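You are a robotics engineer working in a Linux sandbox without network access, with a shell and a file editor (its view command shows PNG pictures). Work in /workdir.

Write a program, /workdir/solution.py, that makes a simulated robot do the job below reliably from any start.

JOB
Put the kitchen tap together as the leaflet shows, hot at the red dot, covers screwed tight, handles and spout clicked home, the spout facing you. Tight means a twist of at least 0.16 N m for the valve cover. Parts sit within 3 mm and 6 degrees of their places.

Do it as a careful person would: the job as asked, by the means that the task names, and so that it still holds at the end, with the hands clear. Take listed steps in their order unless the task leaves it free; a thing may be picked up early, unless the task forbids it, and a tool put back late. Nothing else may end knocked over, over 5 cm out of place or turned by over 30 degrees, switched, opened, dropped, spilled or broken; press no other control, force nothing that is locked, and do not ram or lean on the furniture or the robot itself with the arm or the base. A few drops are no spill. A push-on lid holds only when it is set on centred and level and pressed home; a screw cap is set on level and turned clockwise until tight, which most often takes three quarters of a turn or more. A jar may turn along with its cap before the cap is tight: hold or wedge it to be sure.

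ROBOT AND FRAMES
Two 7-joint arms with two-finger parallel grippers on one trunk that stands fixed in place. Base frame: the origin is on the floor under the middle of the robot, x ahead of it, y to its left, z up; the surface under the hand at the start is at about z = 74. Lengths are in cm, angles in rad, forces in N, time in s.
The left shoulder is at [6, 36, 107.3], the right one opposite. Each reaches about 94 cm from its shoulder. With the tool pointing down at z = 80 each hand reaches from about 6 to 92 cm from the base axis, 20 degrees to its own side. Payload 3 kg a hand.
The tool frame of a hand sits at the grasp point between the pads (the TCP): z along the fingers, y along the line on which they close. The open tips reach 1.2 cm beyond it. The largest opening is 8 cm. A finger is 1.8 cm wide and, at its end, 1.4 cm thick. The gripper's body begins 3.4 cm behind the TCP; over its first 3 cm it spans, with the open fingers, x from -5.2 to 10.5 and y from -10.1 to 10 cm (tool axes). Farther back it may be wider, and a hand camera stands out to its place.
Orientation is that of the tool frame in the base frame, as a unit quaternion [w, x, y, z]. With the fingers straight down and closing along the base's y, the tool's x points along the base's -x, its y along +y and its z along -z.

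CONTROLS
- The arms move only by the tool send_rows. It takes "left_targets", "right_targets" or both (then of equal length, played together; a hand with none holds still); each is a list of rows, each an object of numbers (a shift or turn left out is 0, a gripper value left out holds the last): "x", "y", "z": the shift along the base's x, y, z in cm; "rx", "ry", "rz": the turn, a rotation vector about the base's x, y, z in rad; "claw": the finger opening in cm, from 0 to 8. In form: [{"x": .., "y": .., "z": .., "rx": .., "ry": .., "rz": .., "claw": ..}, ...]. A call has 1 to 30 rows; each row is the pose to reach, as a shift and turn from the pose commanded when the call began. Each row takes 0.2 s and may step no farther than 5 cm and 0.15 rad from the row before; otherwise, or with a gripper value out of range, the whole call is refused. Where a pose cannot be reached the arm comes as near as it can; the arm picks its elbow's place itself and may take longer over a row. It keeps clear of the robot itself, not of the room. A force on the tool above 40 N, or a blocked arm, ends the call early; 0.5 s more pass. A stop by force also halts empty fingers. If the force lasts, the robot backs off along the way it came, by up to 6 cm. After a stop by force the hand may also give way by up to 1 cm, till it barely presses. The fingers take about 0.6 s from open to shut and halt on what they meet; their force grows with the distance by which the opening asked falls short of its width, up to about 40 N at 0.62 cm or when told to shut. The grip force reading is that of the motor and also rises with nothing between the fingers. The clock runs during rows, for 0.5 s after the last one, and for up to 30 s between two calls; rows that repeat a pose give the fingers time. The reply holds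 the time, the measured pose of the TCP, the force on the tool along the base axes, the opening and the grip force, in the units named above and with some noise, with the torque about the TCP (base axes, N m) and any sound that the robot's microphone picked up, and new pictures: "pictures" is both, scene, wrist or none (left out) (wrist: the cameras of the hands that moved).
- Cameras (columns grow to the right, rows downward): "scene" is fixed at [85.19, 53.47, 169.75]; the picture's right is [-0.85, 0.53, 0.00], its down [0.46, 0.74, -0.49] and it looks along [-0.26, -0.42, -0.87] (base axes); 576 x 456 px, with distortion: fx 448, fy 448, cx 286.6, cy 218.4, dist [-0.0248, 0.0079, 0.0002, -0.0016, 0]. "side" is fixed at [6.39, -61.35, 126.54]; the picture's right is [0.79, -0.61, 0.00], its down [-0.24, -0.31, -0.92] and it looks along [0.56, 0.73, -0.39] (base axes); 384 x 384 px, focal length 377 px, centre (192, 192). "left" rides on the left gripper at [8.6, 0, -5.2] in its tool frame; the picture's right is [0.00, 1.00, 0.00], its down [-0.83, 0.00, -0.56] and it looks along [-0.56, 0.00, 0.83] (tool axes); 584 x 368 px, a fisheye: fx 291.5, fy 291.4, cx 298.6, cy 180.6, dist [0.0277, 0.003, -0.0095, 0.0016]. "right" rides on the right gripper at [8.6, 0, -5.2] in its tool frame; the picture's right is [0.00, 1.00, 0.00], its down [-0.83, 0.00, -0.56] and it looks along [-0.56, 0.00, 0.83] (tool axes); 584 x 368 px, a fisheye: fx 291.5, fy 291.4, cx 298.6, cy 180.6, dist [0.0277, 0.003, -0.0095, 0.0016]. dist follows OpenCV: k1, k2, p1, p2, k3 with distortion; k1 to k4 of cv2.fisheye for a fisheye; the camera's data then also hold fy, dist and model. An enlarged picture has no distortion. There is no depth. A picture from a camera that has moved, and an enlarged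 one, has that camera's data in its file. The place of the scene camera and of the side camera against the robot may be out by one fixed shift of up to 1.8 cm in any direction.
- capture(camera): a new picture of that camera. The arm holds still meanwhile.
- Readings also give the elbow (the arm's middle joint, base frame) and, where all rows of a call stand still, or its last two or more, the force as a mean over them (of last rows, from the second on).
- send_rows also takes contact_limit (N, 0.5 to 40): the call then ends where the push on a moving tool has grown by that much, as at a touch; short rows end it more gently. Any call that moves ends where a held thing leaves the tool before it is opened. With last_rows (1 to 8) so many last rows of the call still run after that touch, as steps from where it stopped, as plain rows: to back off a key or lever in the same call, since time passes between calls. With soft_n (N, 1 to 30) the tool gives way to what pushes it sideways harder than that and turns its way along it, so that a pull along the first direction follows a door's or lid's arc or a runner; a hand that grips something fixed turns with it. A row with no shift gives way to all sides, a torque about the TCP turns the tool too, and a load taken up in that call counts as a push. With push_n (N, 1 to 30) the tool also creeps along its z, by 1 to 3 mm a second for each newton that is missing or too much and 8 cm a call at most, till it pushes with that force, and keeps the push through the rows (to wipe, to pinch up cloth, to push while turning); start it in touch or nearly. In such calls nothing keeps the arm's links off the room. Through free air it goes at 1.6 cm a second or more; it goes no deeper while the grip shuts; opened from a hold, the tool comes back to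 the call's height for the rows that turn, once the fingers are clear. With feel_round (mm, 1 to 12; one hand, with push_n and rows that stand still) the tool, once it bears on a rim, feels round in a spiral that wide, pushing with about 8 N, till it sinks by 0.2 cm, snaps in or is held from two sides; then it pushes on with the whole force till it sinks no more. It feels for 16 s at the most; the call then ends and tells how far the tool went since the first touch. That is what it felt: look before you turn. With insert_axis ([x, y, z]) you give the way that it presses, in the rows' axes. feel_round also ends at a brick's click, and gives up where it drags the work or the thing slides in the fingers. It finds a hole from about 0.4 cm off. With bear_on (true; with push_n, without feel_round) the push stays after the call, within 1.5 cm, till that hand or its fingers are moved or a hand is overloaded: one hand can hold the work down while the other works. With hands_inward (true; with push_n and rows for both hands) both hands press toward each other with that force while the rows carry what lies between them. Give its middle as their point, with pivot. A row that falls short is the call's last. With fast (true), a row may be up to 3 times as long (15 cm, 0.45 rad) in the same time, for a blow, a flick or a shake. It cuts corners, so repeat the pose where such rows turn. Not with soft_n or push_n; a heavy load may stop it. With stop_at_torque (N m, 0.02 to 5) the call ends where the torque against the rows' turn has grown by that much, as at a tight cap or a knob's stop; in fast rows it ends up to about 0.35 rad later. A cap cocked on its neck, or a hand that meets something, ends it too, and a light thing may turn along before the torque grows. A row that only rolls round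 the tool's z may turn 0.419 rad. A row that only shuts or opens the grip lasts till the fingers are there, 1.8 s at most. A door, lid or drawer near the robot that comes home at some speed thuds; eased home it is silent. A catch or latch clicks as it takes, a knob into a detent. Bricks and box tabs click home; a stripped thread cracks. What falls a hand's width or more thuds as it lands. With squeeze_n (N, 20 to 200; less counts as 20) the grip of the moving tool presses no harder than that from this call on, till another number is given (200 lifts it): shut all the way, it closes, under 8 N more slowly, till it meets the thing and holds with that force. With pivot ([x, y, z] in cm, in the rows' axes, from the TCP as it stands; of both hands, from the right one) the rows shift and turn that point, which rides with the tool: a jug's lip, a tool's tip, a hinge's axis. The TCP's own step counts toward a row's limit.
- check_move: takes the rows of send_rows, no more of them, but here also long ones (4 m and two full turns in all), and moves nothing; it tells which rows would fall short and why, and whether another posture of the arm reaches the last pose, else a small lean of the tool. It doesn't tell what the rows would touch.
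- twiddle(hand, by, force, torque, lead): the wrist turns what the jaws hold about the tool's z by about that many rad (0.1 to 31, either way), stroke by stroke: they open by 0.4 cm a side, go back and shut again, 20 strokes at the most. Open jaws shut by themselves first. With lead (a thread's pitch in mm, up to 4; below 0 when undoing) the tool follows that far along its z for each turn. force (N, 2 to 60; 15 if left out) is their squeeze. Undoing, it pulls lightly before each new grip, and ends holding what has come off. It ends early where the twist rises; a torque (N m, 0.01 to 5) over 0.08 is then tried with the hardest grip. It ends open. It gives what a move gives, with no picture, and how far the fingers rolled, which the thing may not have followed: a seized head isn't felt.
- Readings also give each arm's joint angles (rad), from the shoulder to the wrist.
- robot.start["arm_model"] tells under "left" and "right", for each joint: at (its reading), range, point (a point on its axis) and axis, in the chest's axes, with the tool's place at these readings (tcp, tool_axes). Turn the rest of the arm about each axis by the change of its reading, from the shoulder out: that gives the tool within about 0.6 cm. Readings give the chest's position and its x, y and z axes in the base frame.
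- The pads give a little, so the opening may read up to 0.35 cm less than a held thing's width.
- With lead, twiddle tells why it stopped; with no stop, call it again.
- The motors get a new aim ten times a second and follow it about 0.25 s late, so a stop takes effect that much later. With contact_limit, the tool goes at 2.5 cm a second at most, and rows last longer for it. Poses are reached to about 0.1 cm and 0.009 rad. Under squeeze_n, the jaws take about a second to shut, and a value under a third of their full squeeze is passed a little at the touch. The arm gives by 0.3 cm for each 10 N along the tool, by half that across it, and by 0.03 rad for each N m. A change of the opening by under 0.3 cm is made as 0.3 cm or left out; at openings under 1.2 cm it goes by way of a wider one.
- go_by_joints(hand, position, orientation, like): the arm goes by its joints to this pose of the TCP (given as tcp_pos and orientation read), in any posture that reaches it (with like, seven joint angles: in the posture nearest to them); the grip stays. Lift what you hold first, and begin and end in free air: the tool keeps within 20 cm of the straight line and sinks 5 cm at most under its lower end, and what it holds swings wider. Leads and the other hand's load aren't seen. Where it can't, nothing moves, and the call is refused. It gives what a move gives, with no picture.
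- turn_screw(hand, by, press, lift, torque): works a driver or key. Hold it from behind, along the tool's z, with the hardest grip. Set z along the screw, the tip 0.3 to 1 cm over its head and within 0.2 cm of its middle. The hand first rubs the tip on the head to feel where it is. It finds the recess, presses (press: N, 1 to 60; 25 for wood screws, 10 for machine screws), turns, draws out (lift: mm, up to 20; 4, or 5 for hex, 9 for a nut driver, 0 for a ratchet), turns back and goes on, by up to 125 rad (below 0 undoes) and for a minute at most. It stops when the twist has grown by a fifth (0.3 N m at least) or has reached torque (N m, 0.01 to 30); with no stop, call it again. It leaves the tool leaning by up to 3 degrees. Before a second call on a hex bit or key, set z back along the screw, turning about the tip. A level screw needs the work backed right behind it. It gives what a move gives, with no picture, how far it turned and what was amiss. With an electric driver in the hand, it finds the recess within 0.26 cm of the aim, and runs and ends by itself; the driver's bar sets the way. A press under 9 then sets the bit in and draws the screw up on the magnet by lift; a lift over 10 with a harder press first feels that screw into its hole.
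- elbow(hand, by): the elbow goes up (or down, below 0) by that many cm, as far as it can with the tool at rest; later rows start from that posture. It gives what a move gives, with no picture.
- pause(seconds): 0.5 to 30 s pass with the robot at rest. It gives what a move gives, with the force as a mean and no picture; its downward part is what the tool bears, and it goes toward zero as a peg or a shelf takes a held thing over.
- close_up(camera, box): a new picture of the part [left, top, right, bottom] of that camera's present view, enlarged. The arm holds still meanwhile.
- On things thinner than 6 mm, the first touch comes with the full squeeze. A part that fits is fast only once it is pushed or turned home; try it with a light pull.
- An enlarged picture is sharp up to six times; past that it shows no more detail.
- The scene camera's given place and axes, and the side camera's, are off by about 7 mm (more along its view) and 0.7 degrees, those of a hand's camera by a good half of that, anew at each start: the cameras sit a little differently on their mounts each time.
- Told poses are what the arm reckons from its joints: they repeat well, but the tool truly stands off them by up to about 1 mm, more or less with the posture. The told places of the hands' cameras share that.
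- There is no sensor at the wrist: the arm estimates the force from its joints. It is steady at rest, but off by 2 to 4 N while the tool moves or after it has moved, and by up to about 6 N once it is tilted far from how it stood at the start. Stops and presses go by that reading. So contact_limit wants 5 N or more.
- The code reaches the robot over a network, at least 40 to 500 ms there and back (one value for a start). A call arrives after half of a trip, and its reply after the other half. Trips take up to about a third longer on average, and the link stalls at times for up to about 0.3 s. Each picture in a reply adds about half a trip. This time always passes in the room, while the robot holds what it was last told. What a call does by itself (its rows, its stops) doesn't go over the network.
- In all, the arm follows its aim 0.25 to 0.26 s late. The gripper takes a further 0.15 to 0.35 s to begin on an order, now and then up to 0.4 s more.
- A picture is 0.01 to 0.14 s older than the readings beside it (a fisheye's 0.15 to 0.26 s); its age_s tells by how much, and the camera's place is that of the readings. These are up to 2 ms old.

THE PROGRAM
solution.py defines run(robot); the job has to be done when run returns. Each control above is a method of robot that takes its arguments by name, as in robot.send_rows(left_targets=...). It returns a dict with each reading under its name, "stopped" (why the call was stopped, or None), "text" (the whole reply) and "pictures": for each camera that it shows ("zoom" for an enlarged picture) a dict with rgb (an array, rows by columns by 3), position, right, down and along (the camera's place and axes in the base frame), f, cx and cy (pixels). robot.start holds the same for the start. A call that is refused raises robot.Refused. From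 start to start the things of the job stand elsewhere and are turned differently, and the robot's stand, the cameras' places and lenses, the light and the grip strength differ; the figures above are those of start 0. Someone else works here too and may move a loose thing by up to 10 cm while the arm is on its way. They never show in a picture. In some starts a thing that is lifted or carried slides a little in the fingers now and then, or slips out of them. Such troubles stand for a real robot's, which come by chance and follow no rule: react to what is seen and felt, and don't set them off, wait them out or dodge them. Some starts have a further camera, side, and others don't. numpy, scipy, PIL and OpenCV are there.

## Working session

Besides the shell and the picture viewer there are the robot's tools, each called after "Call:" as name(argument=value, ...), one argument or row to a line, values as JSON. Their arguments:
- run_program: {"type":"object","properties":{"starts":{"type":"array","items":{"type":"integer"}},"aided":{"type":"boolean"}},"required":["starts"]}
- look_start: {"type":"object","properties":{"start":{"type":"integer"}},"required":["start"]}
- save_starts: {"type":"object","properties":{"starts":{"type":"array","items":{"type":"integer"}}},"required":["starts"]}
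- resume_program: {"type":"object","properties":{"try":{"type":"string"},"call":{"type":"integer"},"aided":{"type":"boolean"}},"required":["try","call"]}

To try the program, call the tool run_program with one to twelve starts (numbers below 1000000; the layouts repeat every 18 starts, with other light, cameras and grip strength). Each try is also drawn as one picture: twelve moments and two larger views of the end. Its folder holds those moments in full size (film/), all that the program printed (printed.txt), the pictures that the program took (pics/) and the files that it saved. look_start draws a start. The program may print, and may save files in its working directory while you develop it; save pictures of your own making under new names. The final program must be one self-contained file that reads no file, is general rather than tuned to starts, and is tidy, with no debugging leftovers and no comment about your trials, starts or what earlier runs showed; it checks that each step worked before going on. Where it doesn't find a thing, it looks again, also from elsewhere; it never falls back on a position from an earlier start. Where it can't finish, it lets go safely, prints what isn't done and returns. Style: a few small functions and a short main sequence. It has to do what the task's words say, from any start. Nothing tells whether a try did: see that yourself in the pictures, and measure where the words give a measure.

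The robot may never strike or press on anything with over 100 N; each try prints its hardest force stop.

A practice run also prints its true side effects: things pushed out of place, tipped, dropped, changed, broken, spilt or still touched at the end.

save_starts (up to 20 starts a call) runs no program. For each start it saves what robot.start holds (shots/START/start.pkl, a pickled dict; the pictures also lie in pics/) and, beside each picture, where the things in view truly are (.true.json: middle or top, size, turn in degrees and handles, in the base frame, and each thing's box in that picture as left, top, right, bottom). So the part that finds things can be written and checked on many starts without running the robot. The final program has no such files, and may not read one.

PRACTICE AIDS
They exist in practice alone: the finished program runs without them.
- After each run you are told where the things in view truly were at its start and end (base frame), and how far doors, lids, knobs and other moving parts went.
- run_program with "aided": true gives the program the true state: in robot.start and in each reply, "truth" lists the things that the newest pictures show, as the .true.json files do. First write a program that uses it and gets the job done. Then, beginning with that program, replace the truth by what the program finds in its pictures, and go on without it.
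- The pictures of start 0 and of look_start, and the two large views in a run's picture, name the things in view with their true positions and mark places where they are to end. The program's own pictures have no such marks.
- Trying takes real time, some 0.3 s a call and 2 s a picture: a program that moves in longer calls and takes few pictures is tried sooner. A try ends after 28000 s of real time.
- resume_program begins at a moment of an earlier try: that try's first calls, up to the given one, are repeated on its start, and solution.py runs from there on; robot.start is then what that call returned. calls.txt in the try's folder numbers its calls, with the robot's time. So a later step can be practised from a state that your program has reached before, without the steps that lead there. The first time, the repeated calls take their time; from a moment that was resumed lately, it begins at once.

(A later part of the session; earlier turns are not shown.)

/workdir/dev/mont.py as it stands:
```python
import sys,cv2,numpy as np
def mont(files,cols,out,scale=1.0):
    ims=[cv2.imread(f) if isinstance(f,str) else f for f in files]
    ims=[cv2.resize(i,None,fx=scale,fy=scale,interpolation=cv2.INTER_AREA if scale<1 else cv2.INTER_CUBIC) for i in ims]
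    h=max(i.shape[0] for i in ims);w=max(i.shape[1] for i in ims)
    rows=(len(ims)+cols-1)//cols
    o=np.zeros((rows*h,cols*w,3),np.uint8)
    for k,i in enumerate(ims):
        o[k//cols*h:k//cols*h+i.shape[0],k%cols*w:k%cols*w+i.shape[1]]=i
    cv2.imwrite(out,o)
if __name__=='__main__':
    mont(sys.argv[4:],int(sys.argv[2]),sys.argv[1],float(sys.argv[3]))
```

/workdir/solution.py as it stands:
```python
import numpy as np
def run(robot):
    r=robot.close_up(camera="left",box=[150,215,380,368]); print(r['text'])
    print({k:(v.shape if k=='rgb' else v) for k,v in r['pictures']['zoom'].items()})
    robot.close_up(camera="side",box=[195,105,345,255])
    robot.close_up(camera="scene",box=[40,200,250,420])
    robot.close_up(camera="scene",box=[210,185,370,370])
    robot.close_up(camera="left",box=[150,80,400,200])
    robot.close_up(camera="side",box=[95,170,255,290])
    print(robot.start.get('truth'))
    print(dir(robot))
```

View /workdir/dev/a.png

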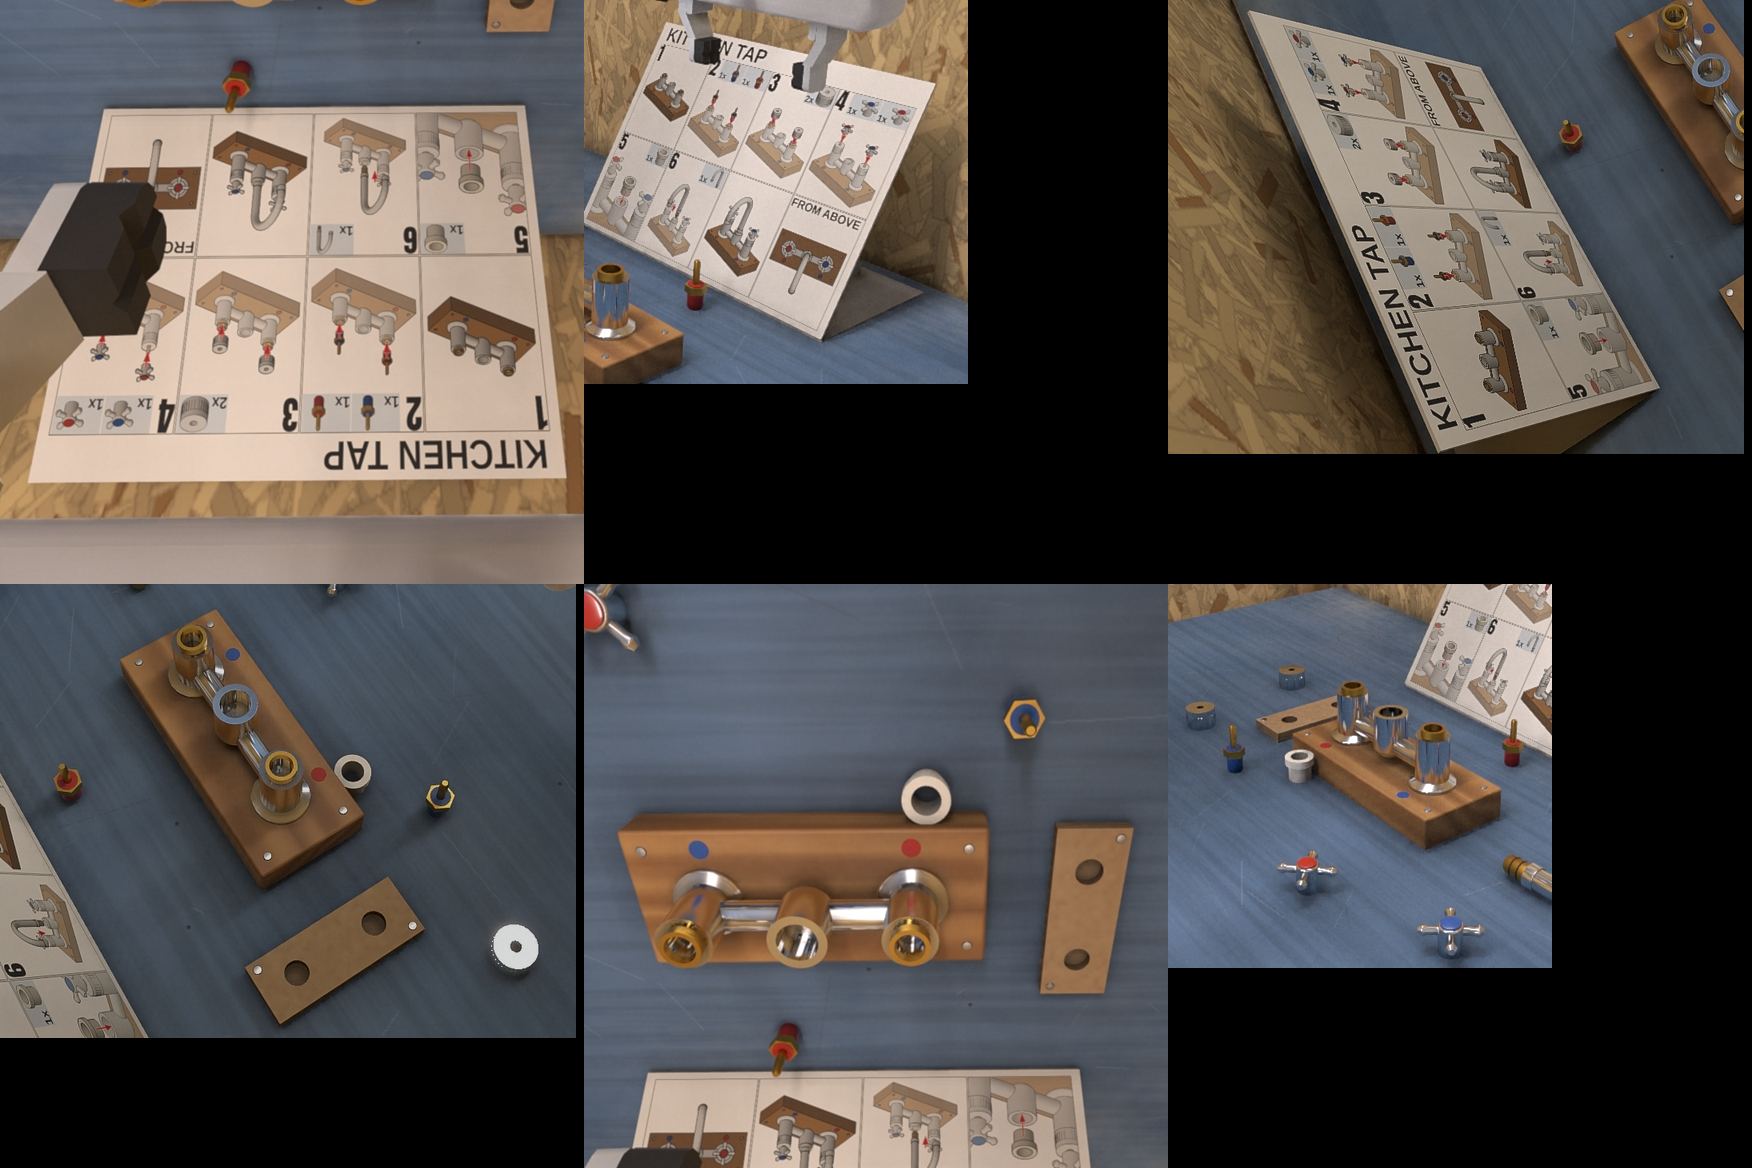

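```bash
cd /workdir; python3 - <<'E'
import json,glob,pickle
for s in range(18):
    th={}
    for f in glob.glob(f'shots/{s}/pics/*.true.json'):
        for t in json.load(open(f))['things']:
            th[(t['name'],tuple(t['centre']))]=t
    d=pickle.load(open(f'shots/{s}/start.pkl','rb'))
    print(s,d['left_tcp_pos'],d['right_tcp_pos'],d['left_orientation'],d['chest position'],list(d['pictures']),d['pictures']['left']['f'],d['pictures']['left']['rgb'].shape)
    print('   ',' | '.join(f"{k[0].replace(' tap','').replace('valve cover','cov')} {k[1][0]},{k[1][1]},{k[1][2]} y{t['yaw']:.0f}" + (f" t{t['tilt']}" if t['tilt'] else '') for k,t in sorted(th.items())))
    print('   ',sorted(set((k[0][-5:],tuple(t['size'])) for k,t in th.items())))
E
```

```text
0 [51.87, 23.4, 113.14] [56.89, -16.99, 111.61] [0.0, 0.0, 1.0, 0.0] [0.01, -0.0, 107.32] ['scene', 'right', 'left', 'side'] 291.5 (368, 584, 3)
    cold handle 50.8,-12.5,75.6 y-40 | cold valve 52.1,29.0,77.0 y-117 | hot handle 45.9,3.0,75.6 y135 | hot valve 79.9,9.4,77.0 y50 | spout bush 57.3,22.6,75.4 y-11 | tap spout 69.8,-16.6,75.2 y-122 t91 | cov 54.7,43.4,75.3 y-149 | cov 71.6,47.5,75.3 y-61
    [(' bush', (3.4, 3.4, 2.9)), ('andle', (5.8, 5.8, 3.2)), ('cover', (3.8, 3.8, 2.6)), ('spout', (2.5, 14.5, 20.1)), ('valve', (2.6, 2.3, 6.1))]
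1 [60.53, 15.95, 109.92] [44.72, -26.16, 112.24] [0.0, 0.0, 1.0, 0.0] [-0.02, -0.0, 107.3] ['scene', 'right', 'left', 'side'] 291.5 (368, 584, 3)
    cold handle 53.0,-41.9,75.6 y65 | cold valve 51.4,28.0,77.0 y-1 | hot handle 54.6,-28.9,75.6 y47 | hot valve 73.8,22.3,77.0 y-110 | spout bush 81.5,7.4,75.4 y56 | tap spout 75.2,-31.8,75.2 y-126 t91 | cov 69.1,27.9,75.3 y-12 | cov 84.8,21.4,75.3 y-34
    [(' bush', (3.4, 3.4, 2.9)), ('andle', (5.8, 5.8, 3.2)), ('cover', (3.8, 3.8, 2.6)), ('spout', (2.5, 14.5, 20.1)), ('valve', (2.6, 2.3, 6.1))]
2 [60.67, 25.3, 102.95] [51.9, -21.9, 105.38] [0.0, 0.0, 1.0, 0.0] [0.01, -0.01, 107.3] ['scene', 'right', 'left', 'side'] 291.5 (368, 584, 3)
    cold handle 46.8,-24.9,75.6 y66 | cold valve 78.5,32.6,77.0 y9 | hot handle 51.0,-13.8,75.6 y95 | hot valve 64.7,27.8,77.0 y25 | spout bush 53.2,-3.2,75.4 y-38 | tap leaflet 89.3,5.1,87.3 y-94 | tap spout 72.8,-31.3,75.2 y-125 t91 | cov 57.6,38.2,75.3 y79 | cov 70.9,29.8,75.3 y-96
    [(' bush', (3.4, 3.4, 2.9)), ('aflet', (42.0, 19.3, 26.5)), ('andle', (5.8, 5.8, 3.2)), ('cover', (3.8, 3.8, 2.6)), ('spout', (2.5, 14.5, 20.1)), ('valve', (2.6, 2.3, 6.1))]
3 [63.52, 28.98, 106.8] [52.81, -23.65, 112.48] [-0.001, 0.0, 1.0, 0.0] [0.01, -0.0, 107.3] ['scene', 'right', 'left', 'side'] 291.5 (368, 584, 3)
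    cold handle 41.5,-7.8,75.6 y-30 | cold valve 85.6,39.5,77.0 y-60 | hot handle 58.1,-15.2,75.6 y84 | hot valve 54.3,22.9,77.0 y-173 | spout bush 76.8,1.1,75.4 y126 | tap leaflet 93.0,14.5,87.3 y-86 | tap spout 77.1,-25.2,75.2 y-118 t91 | cov 52.8,32.0,75.3 y-119 | cov 66.8,37.0,75.3 y18
    [(' bush', (3.4, 3.4, 2.9)), ('aflet', (42.0, 19.3, 26.5)), ('andle', (5.8, 5.8, 3.2)), ('cover', (3.8, 3.8, 2.6)), ('spout', (2.5, 14.5, 20.1)), ('valve', (2.6, 2.3, 6.1))]
4 [62.07, 14.24, 113.22] [54.7, -43.11, 107.04] [0.0, 0.0, 1.0, 0.0] [0.0, -0.01, 107.31] ['scene', 'right', 'left', 'side'] 291.5 (368, 584, 3)
    cold handle 51.0,-38.0,75.6 y77 | cold valve 84.6,-4.3,77.0 y180 | hot handle 56.1,-19.7,75.6 y-100 | hot valve 86.1,-15.3,77.0 y139 | spout bush 55.5,-6.2,75.4 y-160 | tap spout 84.3,-33.0,75.2 y-126 t91 | cov 71.6,23.6,75.3 y119 | cov 81.1,25.4,75.3 y35
    [(' bush', (3.4, 3.4, 2.9)), ('andle', (5.8, 5.8, 3.2)), ('cover', (3.8, 3.8, 2.6)), ('spout', (2.5, 14.5, 20.1)), ('valve', (2.6, 2.3, 6.1))]
5 [63.25, 19.64, 105.3] [54.44, -32.65, 111.02] [0.0, 0.0, 1.0, 0.0] [0.01, 0.01, 107.3] ['scene', 'right', 'left', 'side'] 291.5 (368, 584, 3)
    cold handle 63.1,-29.9,75.6 y43 | cold valve 64.3,2.6,77.0 y85 | hot handle 59.5,-19.7,75.6 y-93 | hot valve 64.0,13.6,77.0 y-170 | spout bush 57.7,-10.9,75.4 y-105 | tap spout 79.9,-31.5,75.2 y-129 t91 | cov 68.4,35.2,75.3 y111 | cov 91.4,26.7,75.3 y-160
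    [(' bush', (3.4, 3.4, 2.9)), ('andle', (5.8, 5.8, 3.2)), ('cover', (3.8, 3.8, 2.6)), ('spout', (2.5, 14.5, 20.1)), ('valve', (2.6, 2.3, 6.1))]
6 [51.38, 24.47, 104.5] [64.74, -21.92, 110.02] [0.0, -0.001, 1.0, 0.0] [0.0, -0.0, 107.29] ['scene', 'right', 'left', 'side'] 291.5 (368, 584, 3)
    cold handle 71.1,-23.2,75.6 y-177 | cold valve 49.8,30.3,77.0 y89 | hot handle 59.8,-15.8,75.6 y75 | hot valve 80.2,18.2,77.0 y54 | spout bush 64.5,27.3,75.4 y70 | tap spout 83.5,-23.6,75.2 y-129 t91 | cov 63.1,39.5,75.3 y-31 | cov 78.4,32.1,75.3 y-23
    [(' bush', (3.4, 3.4, 2.9)), ('andle', (5.8, 5.8, 3.2)), ('cover', (3.8, 3.8, 2.6)), ('spout', (2.5, 14.5, 20.1)), ('valve', (2.6, 2.3, 6.1))]
7 [53.23, 27.77, 112.0] [53.84, -9.61, 106.28] [0.0, 0.0, 1.0, 0.0] [0.0, 0.01, 107.31] ['scene', 'right', 'left', 'side'] 291.5 (368, 584, 3)
    cold handle 55.5,-19.7,75.6 y-18 | cold valve 80.7,10.1,77.0 y34 | hot handle 46.9,0.2,75.6 y57 | hot valve 59.7,15.2,77.0 y-42 | spout bush 71.4,49.3,75.4 y-3 | tap spout 76.5,-23.1,75.2 y-130 t91 | cov 81.9,38.1,75.3 y-119 | cov 92.6,31.3,75.3 y84
    [(' bush', (3.4, 3.4, 2.9)), ('andle', (5.8, 5.8, 3.2)), ('cover', (3.8, 3.8, 2.6)), ('spout', (2.5, 14.5, 20.1)), ('valve', (2.6, 2.3, 6.1))]
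8 [57.18, 15.92, 108.16] [56.36, -37.7, 107.22] [0.0, 0.0, 1.0, 0.0] [-0.0, -0.0, 107.3] ['scene', 'right', 'left', 'side'] 291.5 (368, 584, 3)
    cold handle 56.2,-31.3,75.6 y94 | cold valve 54.3,-3.3,77.0 y62 | hot handle 52.8,-19.6,75.6 y133 | hot valve 46.2,27.8,77.0 y-15 | spout bush 42.9,-7.9,75.4 y-141 | tap spout 73.5,-27.5,75.2 y-133 t91 | cov 68.0,42.3,75.3 y-90 | cov 78.8,18.7,75.3 y-74
    [(' bush', (3.4, 3.4, 2.9)), ('andle', (5.8, 5.8, 3.2)), ('cover', (3.8, 3.8, 2.6)), ('spout', (2.5, 14.5, 20.1)), ('valve', (2.6, 2.3, 6.1))]
9 [48.19, 18.89, 103.7] [54.1, -29.76, 110.07] [0.0, 0.0, 1.0, 0.0] [-0.02, -0.01, 107.29] ['scene', 'right', 'left', 'side'] 291.5 (368, 584, 3)
    cold handle 55.3,-27.3,75.6 y-136 | cold valve 64.1,8.8,77.0 y-17 | hot handle 47.0,-8.3,75.6 y-137 | hot valve 63.5,-9.5,77.0 y67 | spout bush 68.4,21.6,75.4 y-141 | tap spout 82.4,-38.2,75.2 y-154 t91 | cov 78.6,31.9,75.3 y-179 | cov 83.8,22.8,75.3 y-159
    [(' bush', (3.4, 3.4, 2.9)), ('andle', (5.8, 5.8, 3.2)), ('cover', (3.8, 3.8, 2.6)), ('spout', (2.5, 14.5, 20.1)), ('valve', (2.6, 2.3, 6.1))]
10 [49.2, 32.54, 111.66] [56.14, -14.95, 107.71] [0.0, 0.0, 1.0, 0.0] [0.01, 0.01, 107.3] ['scene', 'right', 'left', 'side'] 291.5 (368, 584, 3)
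    cold handle 57.8,-21.8,75.6 y88 | cold valve 47.3,23.3,77.0 y-106 | hot handle 49.0,-22.8,75.6 y-156 | hot valve 63.8,47.8,77.0 y149 | spout bush 83.9,32.4,75.4 y14 | tap spout 70.7,-16.8,75.2 y-121 t91 | cov 47.7,36.4,75.3 y-94 | cov 67.5,39.7,75.3 y172
    [(' bush', (3.4, 3.4, 2.9)), ('andle', (5.8, 5.8, 3.2)), ('cover', (3.8, 3.8, 2.6)), ('spout', (2.5, 14.5, 20.1)), ('valve', (2.6, 2.3, 6.1))]
11 [49.64, 26.87, 105.85] [58.0, -20.35, 108.13] [0.001, -0.001, 1.0, 0.0] [-0.03, -0.0, 107.3] ['scene', 'right', 'left', 'side'] 291.5 (368, 584, 3)
    cold handle 66.1,-14.3,75.6 y36 | cold valve 53.5,7.3,77.0 y-71 | hot handle 58.1,-3.6,75.6 y-24 | hot valve 63.8,29.1,77.0 y56 | spout bush 86.3,24.4,75.4 y-80 | tap spout 82.2,-16.2,75.2 y-124 t91 | cov 74.9,39.2,75.3 y-154 | cov 82.7,45.9,75.3 y-98
    [(' bush', (3.4, 3.4, 2.9)), ('andle', (5.8, 5.8, 3.2)), ('cover', (3.8, 3.8, 2.6)), ('spout', (2.5, 14.5, 20.1)), ('valve', (2.6, 2.3, 6.1))]
12 [60.03, 23.86, 111.94] [57.86, -29.26, 112.78] [-0.001, 0.001, 1.0, 0.0] [0.0, -0.0, 107.29] ['scene', 'right', 'left', 'side'] 291.5 (368, 584, 3)
    cold handle 46.6,-23.1,75.6 y23 | cold valve 68.7,28.6,77.0 y86 | hot handle 58.8,-16.4,75.6 y-65 | hot valve 61.6,27.5,77.0 y63 | spout bush 58.1,-8.2,75.4 y156 | tap spout 74.2,-32.4,75.2 y-122 t91 | cov 74.6,37.7,75.3 y-62 | cov 86.4,34.2,75.3 y38
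    [(' bush', (3.4, 3.4, 2.9)), ('andle', (5.8, 5.8, 3.2)), ('cover', (3.8, 3.8, 2.6)), ('spout', (2.5, 14.5, 20.1)), ('valve', (2.6, 2.3, 6.1))]
13 [54.04, 26.08, 106.18] [52.56, -14.03, 113.04] [-0.001, 0.0, 1.0, 0.0] [-0.01, 0.0, 107.29] ['scene', 'right', 'left', 'side'] 291.5 (368, 584, 3)
    cold handle 54.7,-11.1,75.6 y-99 | cold valve 78.5,26.3,77.0 y89 | hot handle 50.3,1.9,75.6 y-2 | hot valve 47.2,22.3,77.0 y-173 | spout bush 55.1,9.6,75.4 y-127 | tap spout 70.8,-16.1,75.2 y-119 t91 | cov 60.0,45.5,75.3 y-100 | cov 73.3,48.7,75.3 y-20
    [(' bush', (3.4, 3.4, 2.9)), ('andle', (5.8, 5.8, 3.2)), ('cover', (3.8, 3.8, 2.6)), ('spout', (2.5, 14.5, 20.1)), ('valve', (2.6, 2.3, 6.1))]
14 [48.2, 5.82, 103.45] [45.25, -33.21, 113.14] [0.001, -0.001, 1.0, 0.0] [-0.0, -0.01, 107.31] ['scene', 'right', 'left', 'side'] 291.5 (368, 584, 3)
    cold handle 42.8,-30.5,75.6 y19 | cold valve 76.6,8.2,77.0 y118 | hot handle 48.6,-18.4,75.6 y114 | hot valve 71.1,-2.7,77.0 y150 | spout bush 50.1,-3.2,75.4 y33 | tap spout 72.5,-35.3,75.2 y-150 t91 | cov 68.4,25.7,75.3 y69 | cov 78.3,20.9,75.3 y137
    [(' bush', (3.4, 3.4, 2.9)), ('andle', (5.8, 5.8, 3.2)), ('cover', (3.8, 3.8, 2.6)), ('spout', (2.5, 14.5, 20.1)), ('valve', (2.6, 2.3, 6.1))]
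15 [46.89, 26.8, 105.35] [54.63, -15.03, 105.57] [0.0, 0.0, 1.0, 0.0] [-0.01, -0.0, 107.29] ['scene', 'right', 'left', 'side'] 291.5 (368, 584, 3)
    cold handle 50.9,-22.0,75.6 y-84 | cold valve 77.2,17.6,77.0 y-52 | hot handle 39.5,0.8,75.6 y61 | hot valve 57.0,17.1,77.0 y-63 | spout bush 78.5,37.4,75.4 y133 | tap spout 74.3,-22.8,75.2 y-119 t91 | cov 54.3,34.6,75.3 y-174 | cov 64.8,49.0,75.3 y175
    [(' bush', (3.4, 3.4, 2.9)), ('andle', (5.8, 5.8, 3.2)), ('cover', (3.8, 3.8, 2.6)), ('spout', (2.5, 14.5, 20.1)), ('valve', (2.6, 2.3, 6.1))]
16 [60.83, 13.62, 109.62] [42.88, -33.69, 105.27] [0.0, 0.0, 1.0, 0.0] [0.02, -0.01, 107.31] ['scene', 'right', 'left', 'side'] 291.5 (368, 584, 3)
    cold handle 69.0,-39.4,75.6 y-152 | cold valve 51.5,8.4,77.0 y-123 | hot handle 52.9,-19.5,75.6 y-35 | hot valve 83.6,0.0,77.0 y-109 | spout bush 52.1,-10.3,75.4 y-150 | tap spout 83.4,-30.2,75.2 y-118 t91 | cov 57.7,9.3,75.3 y162 | cov 84.2,27.2,75.3 y35
    [(' bush', (3.4, 3.4, 2.9)), ('andle', (5.8, 5.8, 3.2)), ('cover', (3.8, 3.8, 2.6)), ('spout', (2.5, 14.5, 20.1)), ('valve', (2.6, 2.3, 6.1))]
17 [66.78, 20.28, 106.94] [51.12, -30.58, 108.85] [0.0, 0.0, 1.0, 0.001] [0.01, -0.01, 107.3] ['scene', 'right', 'left', 'side'] 291.5 (368, 584, 3)
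    cold handle 56.1,-33.2,75.6 y-163 | cold valve 59.9,-5.7,77.0 y82 | hot handle 61.8,-21.2,75.6 y22 | hot valve 47.1,10.4,77.0 y-33 | spout bush 79.1,29.2,75.4 y159 | tap leaflet 95.0,12.2,87.3 y-87 | tap spout 77.7,-31.5,75.2 y-129 t91 | cov 71.5,28.0,75.3 y-123 | cov 72.5,35.1,75.3 y1
    [(' bush', (3.4, 3.4, 2.9)), ('aflet', (42.0, 19.3, 26.5)), ('andle', (5.8, 5.8, 3.2)), ('cover', (3.8, 3.8, 2.6)), ('spout', (2.5, 14.5, 20.1)), ('valve', (2.6, 2.3, 6.1))]
```

```bash
cd /workdir; python3 dev/mont.py dev/a.png 3 1 shots/{0,1,2,3,4,5,6,7,8,9,10,11}/pics/000_left.png
```

```text
(no output)
```

View /workdir/dev/a.png

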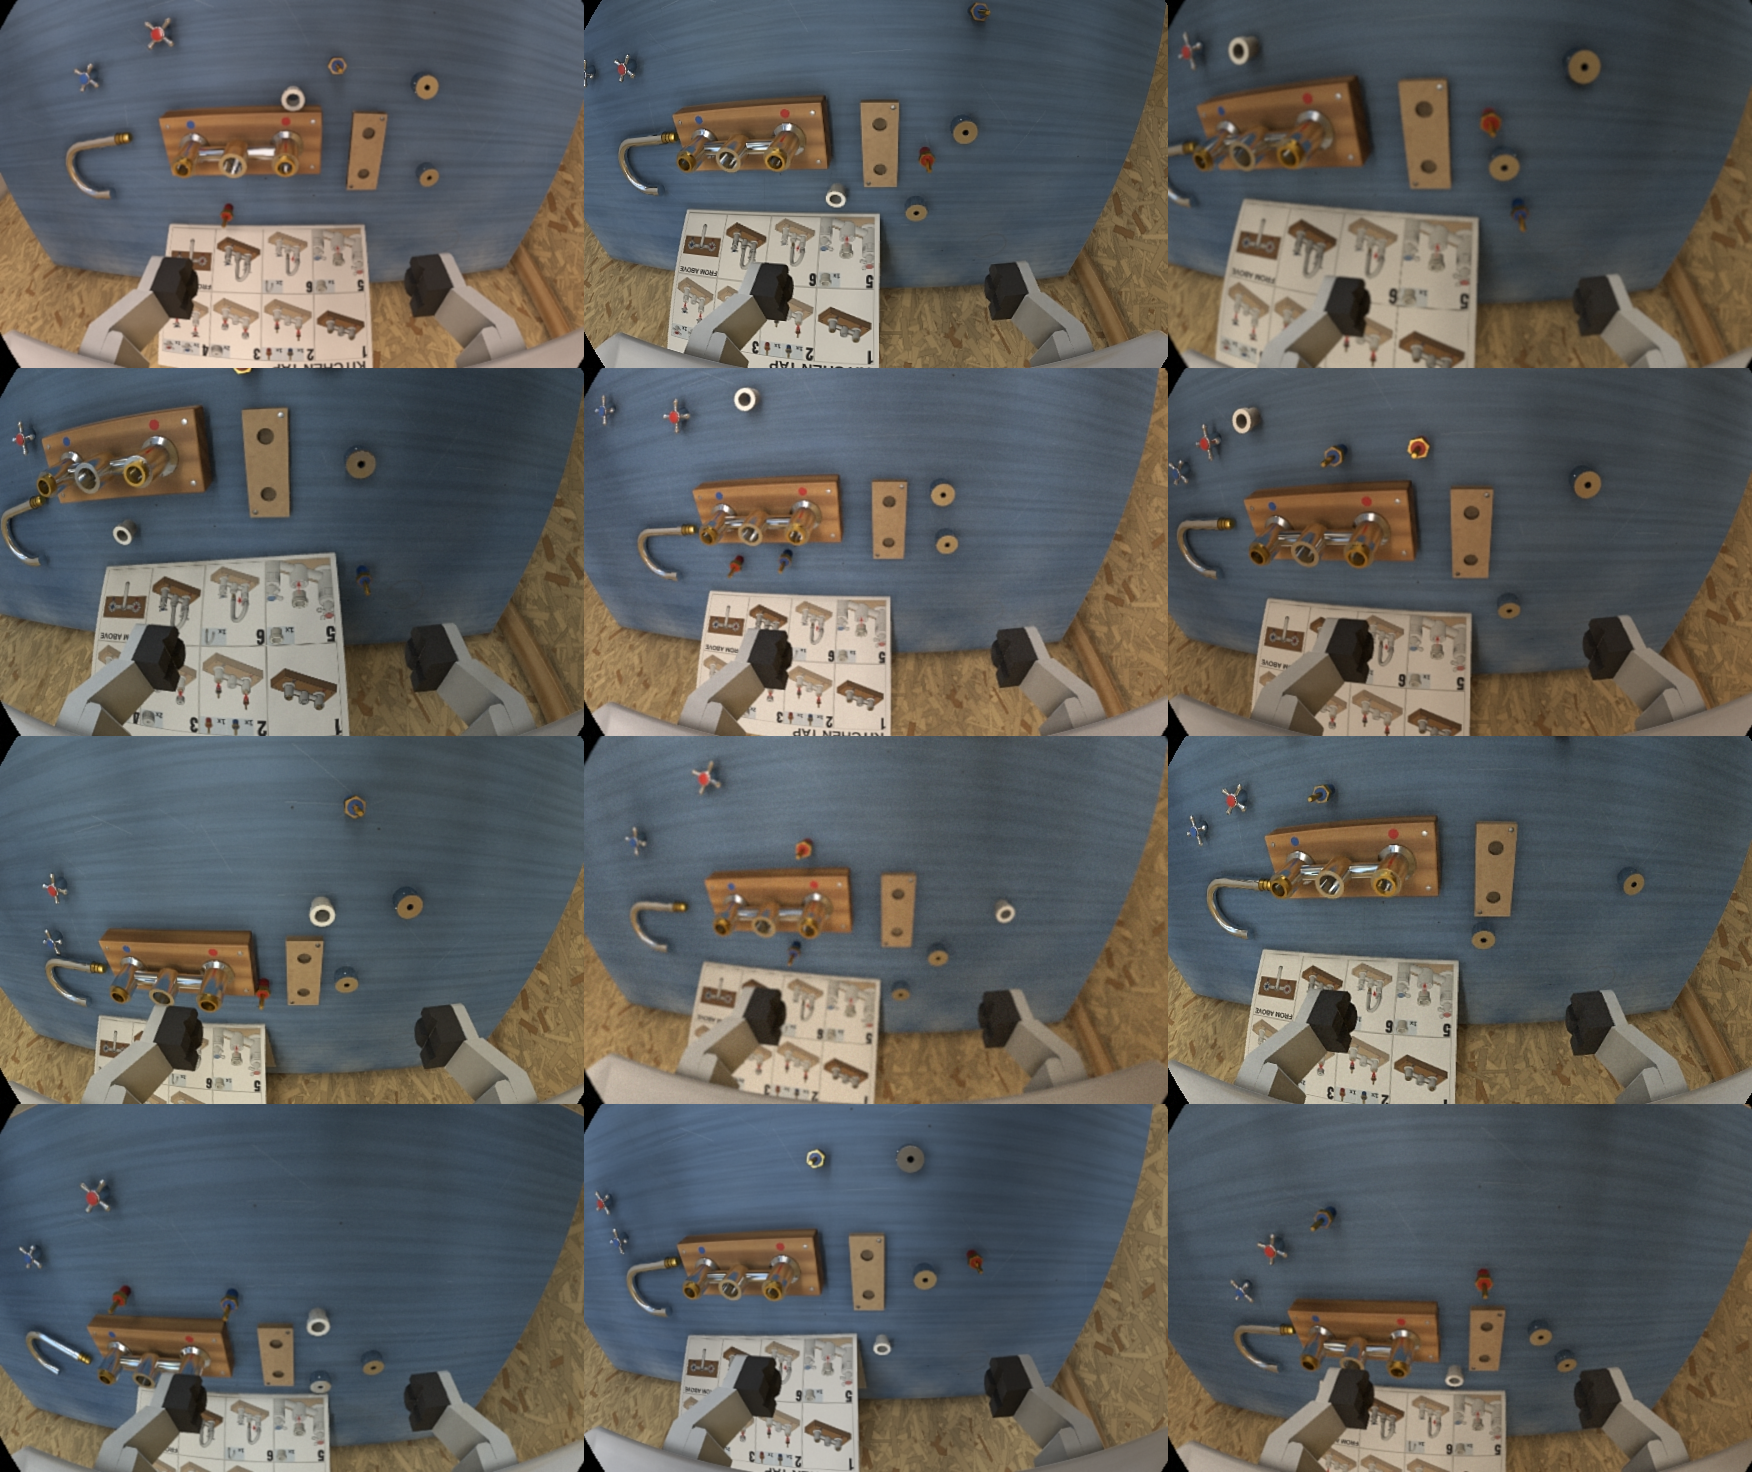

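```bash
cd /workdir; cat > dev/lib0.py <<'E'
import numpy as np, cv2, pickle
from scipy.spatial.transform import Rotation as Rot
DOWN=np.diag([-1.,1.,-1.])
def rz(a): return Rot.from_rotvec([0,0,a]).as_matrix()
def rv(v): return Rot.from_rotvec(v).as_matrix()
def project(pic,P):
    P=np.asarray(P,float)
    d=P-pic['position']
    x,y,z=d@pic['right'],d@pic['down'],d@pic['along']
    m=pic.get('model')
    if m=='fisheye':
        r=np.hypot(x,y);th=np.arctan2(r,z);k=pic['dist']
        s=th*(1+k[0]*th**2+k[1]*th**4+k[2]*th**6+k[3]*th**8)/np.maximum(r,1e-9)
        u,v=x*s,y*s
    else:
        u,v=x/z,y/z
        if m=='radial':
            k=pic['dist'];r2=u*u+v*v;g=1+k[0]*r2+k[1]*r2**2
            u,v=u*g+2*k[2]*u*v+k[3]*(r2+2*u*u),v*g+k[2]*(r2+2*v*v)+2*k[3]*u*v
    return np.stack([pic['cx']+pic['f']*u,pic['cy']+pic.get('fy',pic['f'])*v],-1)
class Arm:
    def __init__(s,robot,side):
        s.robot=robot;s.side=side;s.r=robot.start;s.lens=None
        p=robot.start.get('pictures',{}).get(side)
        s.lens=dict(f=291.5,fy=291.4,cx=298.6,cy=180.6,dist=[0.0277,0.003,-0.0095,0.0016],model='fisheye')
        s.n=0
    @property
    def p(s): return np.array(s.r[s.side+'_tcp_pos'])
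    @property
    def R(s):
        w,x,y,z=s.r[s.side+'_orientation'];return Rot.from_quat([x,y,z,w]).as_matrix()
    @property
    def F(s): return np.array(s.r[s.side+'_ft_force'])
    @property
    def T(s): return np.array(s.r[s.side+'_torque'])
    @property
    def opening(s): return s.r[s.side+'_opening']
    def rows(s,rows,**k):
        s.r=s.robot.send_rows(**{s.side+'_targets':rows},**k);return s.r
    def mk(s,d,w=(0,0,0),step=4.,turn=.13,claw=None,n=None):
        d=np.array(d,float);w=np.array(w,float)
        n=n or max(1,int(np.ceil(max(np.linalg.norm(d)/step,np.linalg.norm(w)/turn))))
        out=[]
        for i in range(1,n+1):
            r=dict(zip(('x','y','z','rx','ry','rz'),map(float,np.r_[d,w]*i/n)))
            if claw is not None:r['claw']=claw
            out.append(r)
        return out
    def goto(s,p,R=None,step=4.,claw=None,**k):
        w=np.zeros(3) if R is None else Rot.from_matrix(R@s.R.T).as_rotvec()
        r=s.rows(s.mk(np.array(p)-s.p,w,step,claw=claw),**k)
        if r['stopped']: print('STOP',r['stopped'])
        return r
    def by(s,d,w=(0,0,0),step=4.,claw=None,turn=.13,**k):
        r=s.rows(s.mk(d,w,step,turn,claw=claw),**k)
        if r['stopped']: print('STOP',r['stopped'])
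        return r
    def claw(s,c,**k): return s.rows([{'claw':c}],**k)
    def cam(s):
        R=s.R
        return dict(s.lens,position=s.p+R@[8.6,0,-5.2],right=R@[0,1,0],down=R@[-.8273,0,-.5618],along=R@[-.5618,0,.8273])
    def zoom(s,P,half,name=None):
        c=s.cam();u,v=project(c,P);h=max(half/np.linalg.norm(P-c['position'])*291,20)
        box=[int(max(0,u-h)),int(max(0,v-h)),int(min(584,u+h)),int(min(368,v+h))]
        r=s.robot.close_up(camera=s.side,box=box);pic=r['pictures']['zoom']
        if name: pickle.dump(dict(pic,tcp=s.p,R=s.R,box=box),open(name+'.pkl','wb'))
        return pic
    def view(s,P,dist,yaw=0,pitch=0):
        "camera axis through P; pitch 0 = tool straight down, -0.597 = camera straight down"
        R=rz(yaw)@rv([0,-pitch,0])@DOWN
        return s.goto(np.array(P)-R@(np.array([8.6,0,-5.2])+dist*np.array([-.5618,0,.8273])),R)
    def say(s,t=''):
        print(t,'t',s.r['time_s'],'p',s.p,'tilt',np.round(Rot.from_matrix(s.R@DOWN.T).as_rotvec(),3),'F',s.F,'T',s.T,'open',s.opening,s.r[s.side+'_grasp_force'],s.r['stopped'],[l for l in s.r['text'].split('\n') if not l.startswith(('left_','right_','chest','time_s'))])
def truth(r,name): return [t for t in r['truth'] if t['name']==name]
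E
cat > dev/e1.py <<'E'
def run(robot):
    L=Arm(robot,'left');Rr=Arm(robot,'right')
    L.view([92,17,87],28,0,0.35);L.say()
    for y in (27,17,7,-1):
        for (x,z) in ((94,92),(86,80)):
            L.zoom(np.array([x,y,z]),6)
    L.goto([55,25,105],DOWN)
    for name,P in (('valve',[52.1,29,77]),('bush',[57.3,22.6,75.4]),('cover',[54.7,43.4,75.3]),('post',[69,22,84]),('mid',[69,14,84])):
        P=np.array(P)
        L.view(P,24,0,0);L.say(name);L.zoom(P,4,name+'0')
        L.view(P,20,0,-.597);L.say(name);L.zoom(P,4,name+'1')
    L.goto([55,35,105],DOWN)
    for name,P in (('handle',[50.8,-12.5,75.6]),('tip',[66,-6,75])):
        P=np.array(P)
        Rr.view(P,20,0,0);Rr.say(name);Rr.zoom(P,4,name+'0')
        Rr.view(P,18,0,-.597);Rr.say(name);Rr.zoom(P,4,name+'1')
    P=np.array([69.8,-16.6,75.2]);Rr.view(P,30,0,-.597);Rr.zoom(P,13,'spout')
    for P,h in (([52.1,29,77],4),([57.3,22.6,75.4],4),([54.7,43.4,75.3],4),([45.9,3,75.6],4),([69,22,82],6),([69,14,82],6)):
        c=robot.start['pictures']['side'];u,v=project(c,P);k=h/np.linalg.norm(P-c['position'])*c['f']*1.3
        robot.close_up(camera='side',box=[int(u-k),int(v-k),int(u+k),int(v+k)])
E
cat dev/lib0.py dev/e1.py > solution.py
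```

```text
(no output)
```

Call:
run_program(
  starts=[0],
  aided=true,
)

```text
start 0: the program ran to its end; ended at 40 s after 47 calls; force stops 0; side effects: none; picture: runs/003_start0/film.png
truly, at the start (base frame, cm): hot tap valve middle [79.9, 9.4, 77.0], turned 50.0 degrees; cold tap valve middle [52.1, 29.0, 77.0], turned -117.0 degrees; spout bush middle [57.3, 22.6, 75.4], turned -11.0 degrees; valve cover middle [71.6, 47.5, 75.3], turned -61.0 degrees; hot tap handle middle [45.9, 3.0, 75.6], turned 135.0 degrees; valve cover middle [54.7, 43.4, 75.3], turned -149.0 degrees; cold tap handle middle [50.8, -12.5, 75.6], turned -40.0 degrees; tap spout middle [69.8, -16.6, 75.2], turned -122.0 degrees
truly, at the end (base frame, cm): hot tap valve middle [79.9, 9.4, 77.0], turned 50.0 degrees; cold tap valve middle [52.1, 29.0, 77.0], turned -117.0 degrees; spout bush middle [57.3, 22.6, 75.4], turned -11.0 degrees; valve cover middle [71.6, 47.5, 75.3], turned -61.0 degrees; hot tap handle middle [45.9, 3.0, 75.6], turned 135.0 degrees; valve cover middle [54.7, 43.4, 75.3], turned -149.0 degrees; cold tap handle middle [50.8, -12.5, 75.6], turned -40.0 degrees; tap spout middle [69.8, -16.6, 75.2], turned -122.0 degrees; tap leaflet middle [94.4, 16.0, 87.3], turned -90.0 degrees
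eft joints allow a turn about the tool's z of: [4.014, -1.745]"]
bush t 12.5 p [61.57 22.67 86.33] tilt [0.    0.597 0.   ] F [-0.4 -1.1 -1.1] T [-0.03 -0.05 -0.17] open 8.0 0.1 None ["left joints allow a turn about the tool's z of: [4.363, -2.094]"]
cover t 14.8 p [49.75 43.39 89.97] tilt [ 0.002 -0.004 -0.002] F [ 0.5 -0.6 -1.2] T [ 0.02 -0.01  0.02] open 8.0 0.0 None ["left joints allow a turn about the tool's z of: [3.316, -2.094]"]
cover t 17.3 p [58.93 43.33 86.1 ] tilt [-0.006  0.597  0.002] F [-0.2 -0.3 -0.9] T [-0.24 -0.11 -0.02] open 8.0 0.0 None ["left joints allow a turn about the tool's z of: [4.189, -2.793]"]
post t 20.3 p [64.08 22.07 98.65] tilt [0.004 0.008 0.004] F [-0.9  0.5 -0.1] T [-0.05 -0.21  0.12] open 8.0 0.1 None ["left joints allow a turn about the tool's z of: [4.014, -1.92]"]
post t 22.9 p [72.55 21.96 95.14] tilt [0.    0.557 0.   ] F [ 0.4 -0.4 -0.1] T [-0.09 -0.12 -0.03] open 8.0 0.1 None ['left hand out of reach, approached as far as the arm can: row 5 (row 5: the arm is stretched; short by 0.7 cm and 0.035 rad)', "left joints allow a turn about the tool's z of: [3.84, -1.92]"]
mid t 25.1 p [64.21 14.03 98.73] tilt [ 0.    -0.004  0.004] F [ 0.7  1.8 -0.7] T [-0.25 -0.02  0.12] open 8.0 0.1 None ["left joints allow a turn about the tool's z of: [4.538, -1.745]"]
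mid t 27.4 p [71.68 13.95 95.41] tilt [0.002 0.501 0.002] F [ 0.3 -1.1 -1. ] T [-0.02 -0.11 -0.1 ] open 8.0 0.0 None ['left hand out of reach, approached as far as the arm can: row 5 (row 5: the arm is stretched; short by 1.6 cm and 0.105 rad)', "left joints allow a turn about the tool's z of: [4.014, -1.745]"]
handle t 32.0 p [ 48.18 -12.46  86.93] tilt [0. 0. 0.] F [ 0.6 -0.9  0.8] T [0.16 0.22 0.04] open 8.0 0.0 None ["right joints allow a turn about the tool's z of: [1.571, -4.887]"]
handle t 33.9 p [ 55.02 -12.52  84.4 ] tilt [0.    0.603 0.   ] F [1.1 0.3 0.4] T [-0.03  0.34  0.35] open 8.0 0.2 None ["right joints allow a turn about the tool's z of: [1.92, -4.712]"]
tip t 35.7 p [63.28 -6.04 86.47] tilt [ 0.002 -0.002  0.   ] F [-0.7  1.1 -0.1] T [-0.43 -0.19  0.1 ] open 8.0 0.1 None ["right joints allow a turn about the tool's z of: [2.094, -4.712]"]
tip t 37.6 p [69.36 -6.02 84.13] tilt [-0.006  0.518  0.004] F [1.8 0.3 0. ] T [-0.26  0.23  0.28] open 8.0 0.1 None ['right hand out of reach, approached as far as the arm can: row 5 (row 5: the arm is stretched; short by 0.9 cm and 0.07 rad)', "right joints allow a turn about the tool's z of: [1.745, -4.189]"]
```

```bash
cd /workdir; ls runs/003_start0 runs/003_start0/pics | grep -v json | tr '\n' ' '; cd runs/003_start0/pics; f=($(ls *zoom.png)); python3 - ${f[@]:0:8} <<'E'
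import sys,cv2
sys.path.insert(0,'/workdir/dev')
from mont import mont
ims=[cv2.imread(f)[::-1,::-1] for f in sys.argv[1:]]
mont(ims[0::2]+ims[1::2],4,'/workdir/dev/a.png',0.8)
E
python3 /workdir/dev/mont.py /workdir/dev/b.png 4 0.8 ${f[@]:8:12};python3 /workdir/dev/mont.py /workdir/dev/c.png 3 1 ${f[@]:20:9}
```

```text
runs/003_start0: bush0.pkl bush1.pkl calls.txt cover0.pkl cover1.pkl film film.png handle0.pkl handle1.pkl mid0.pkl mid1.pkl pics post0.pkl post1.pkl printed.txt solution.py spout.pkl tip0.pkl tip1.pkl valve0.pkl valve1.pkl  runs/003_start0/pics: 000_left.png 000_right.png 000_scene.png 000_side.png 002_zoom.png 003_zoom.png 004_zoom.png 005_zoom.png 006_zoom.png 007_zoom.png 008_zoom.png 009_zoom.png 013_zoom.png 015_zoom.png 017_zoom.png 020_zoom.png 022_zoom.png 025_zoom.png 027_zoom.png 030_zoom.png 032_zoom.png 034_zoom.png 038_zoom.png 040_zoom.png 043_zoom.png 045_zoom.png 047_zoom.png 048_zoom.png 049_zoom.png 050_zoom.png 051_zoom.png 052_zoom.png 053_zoom.png 
```

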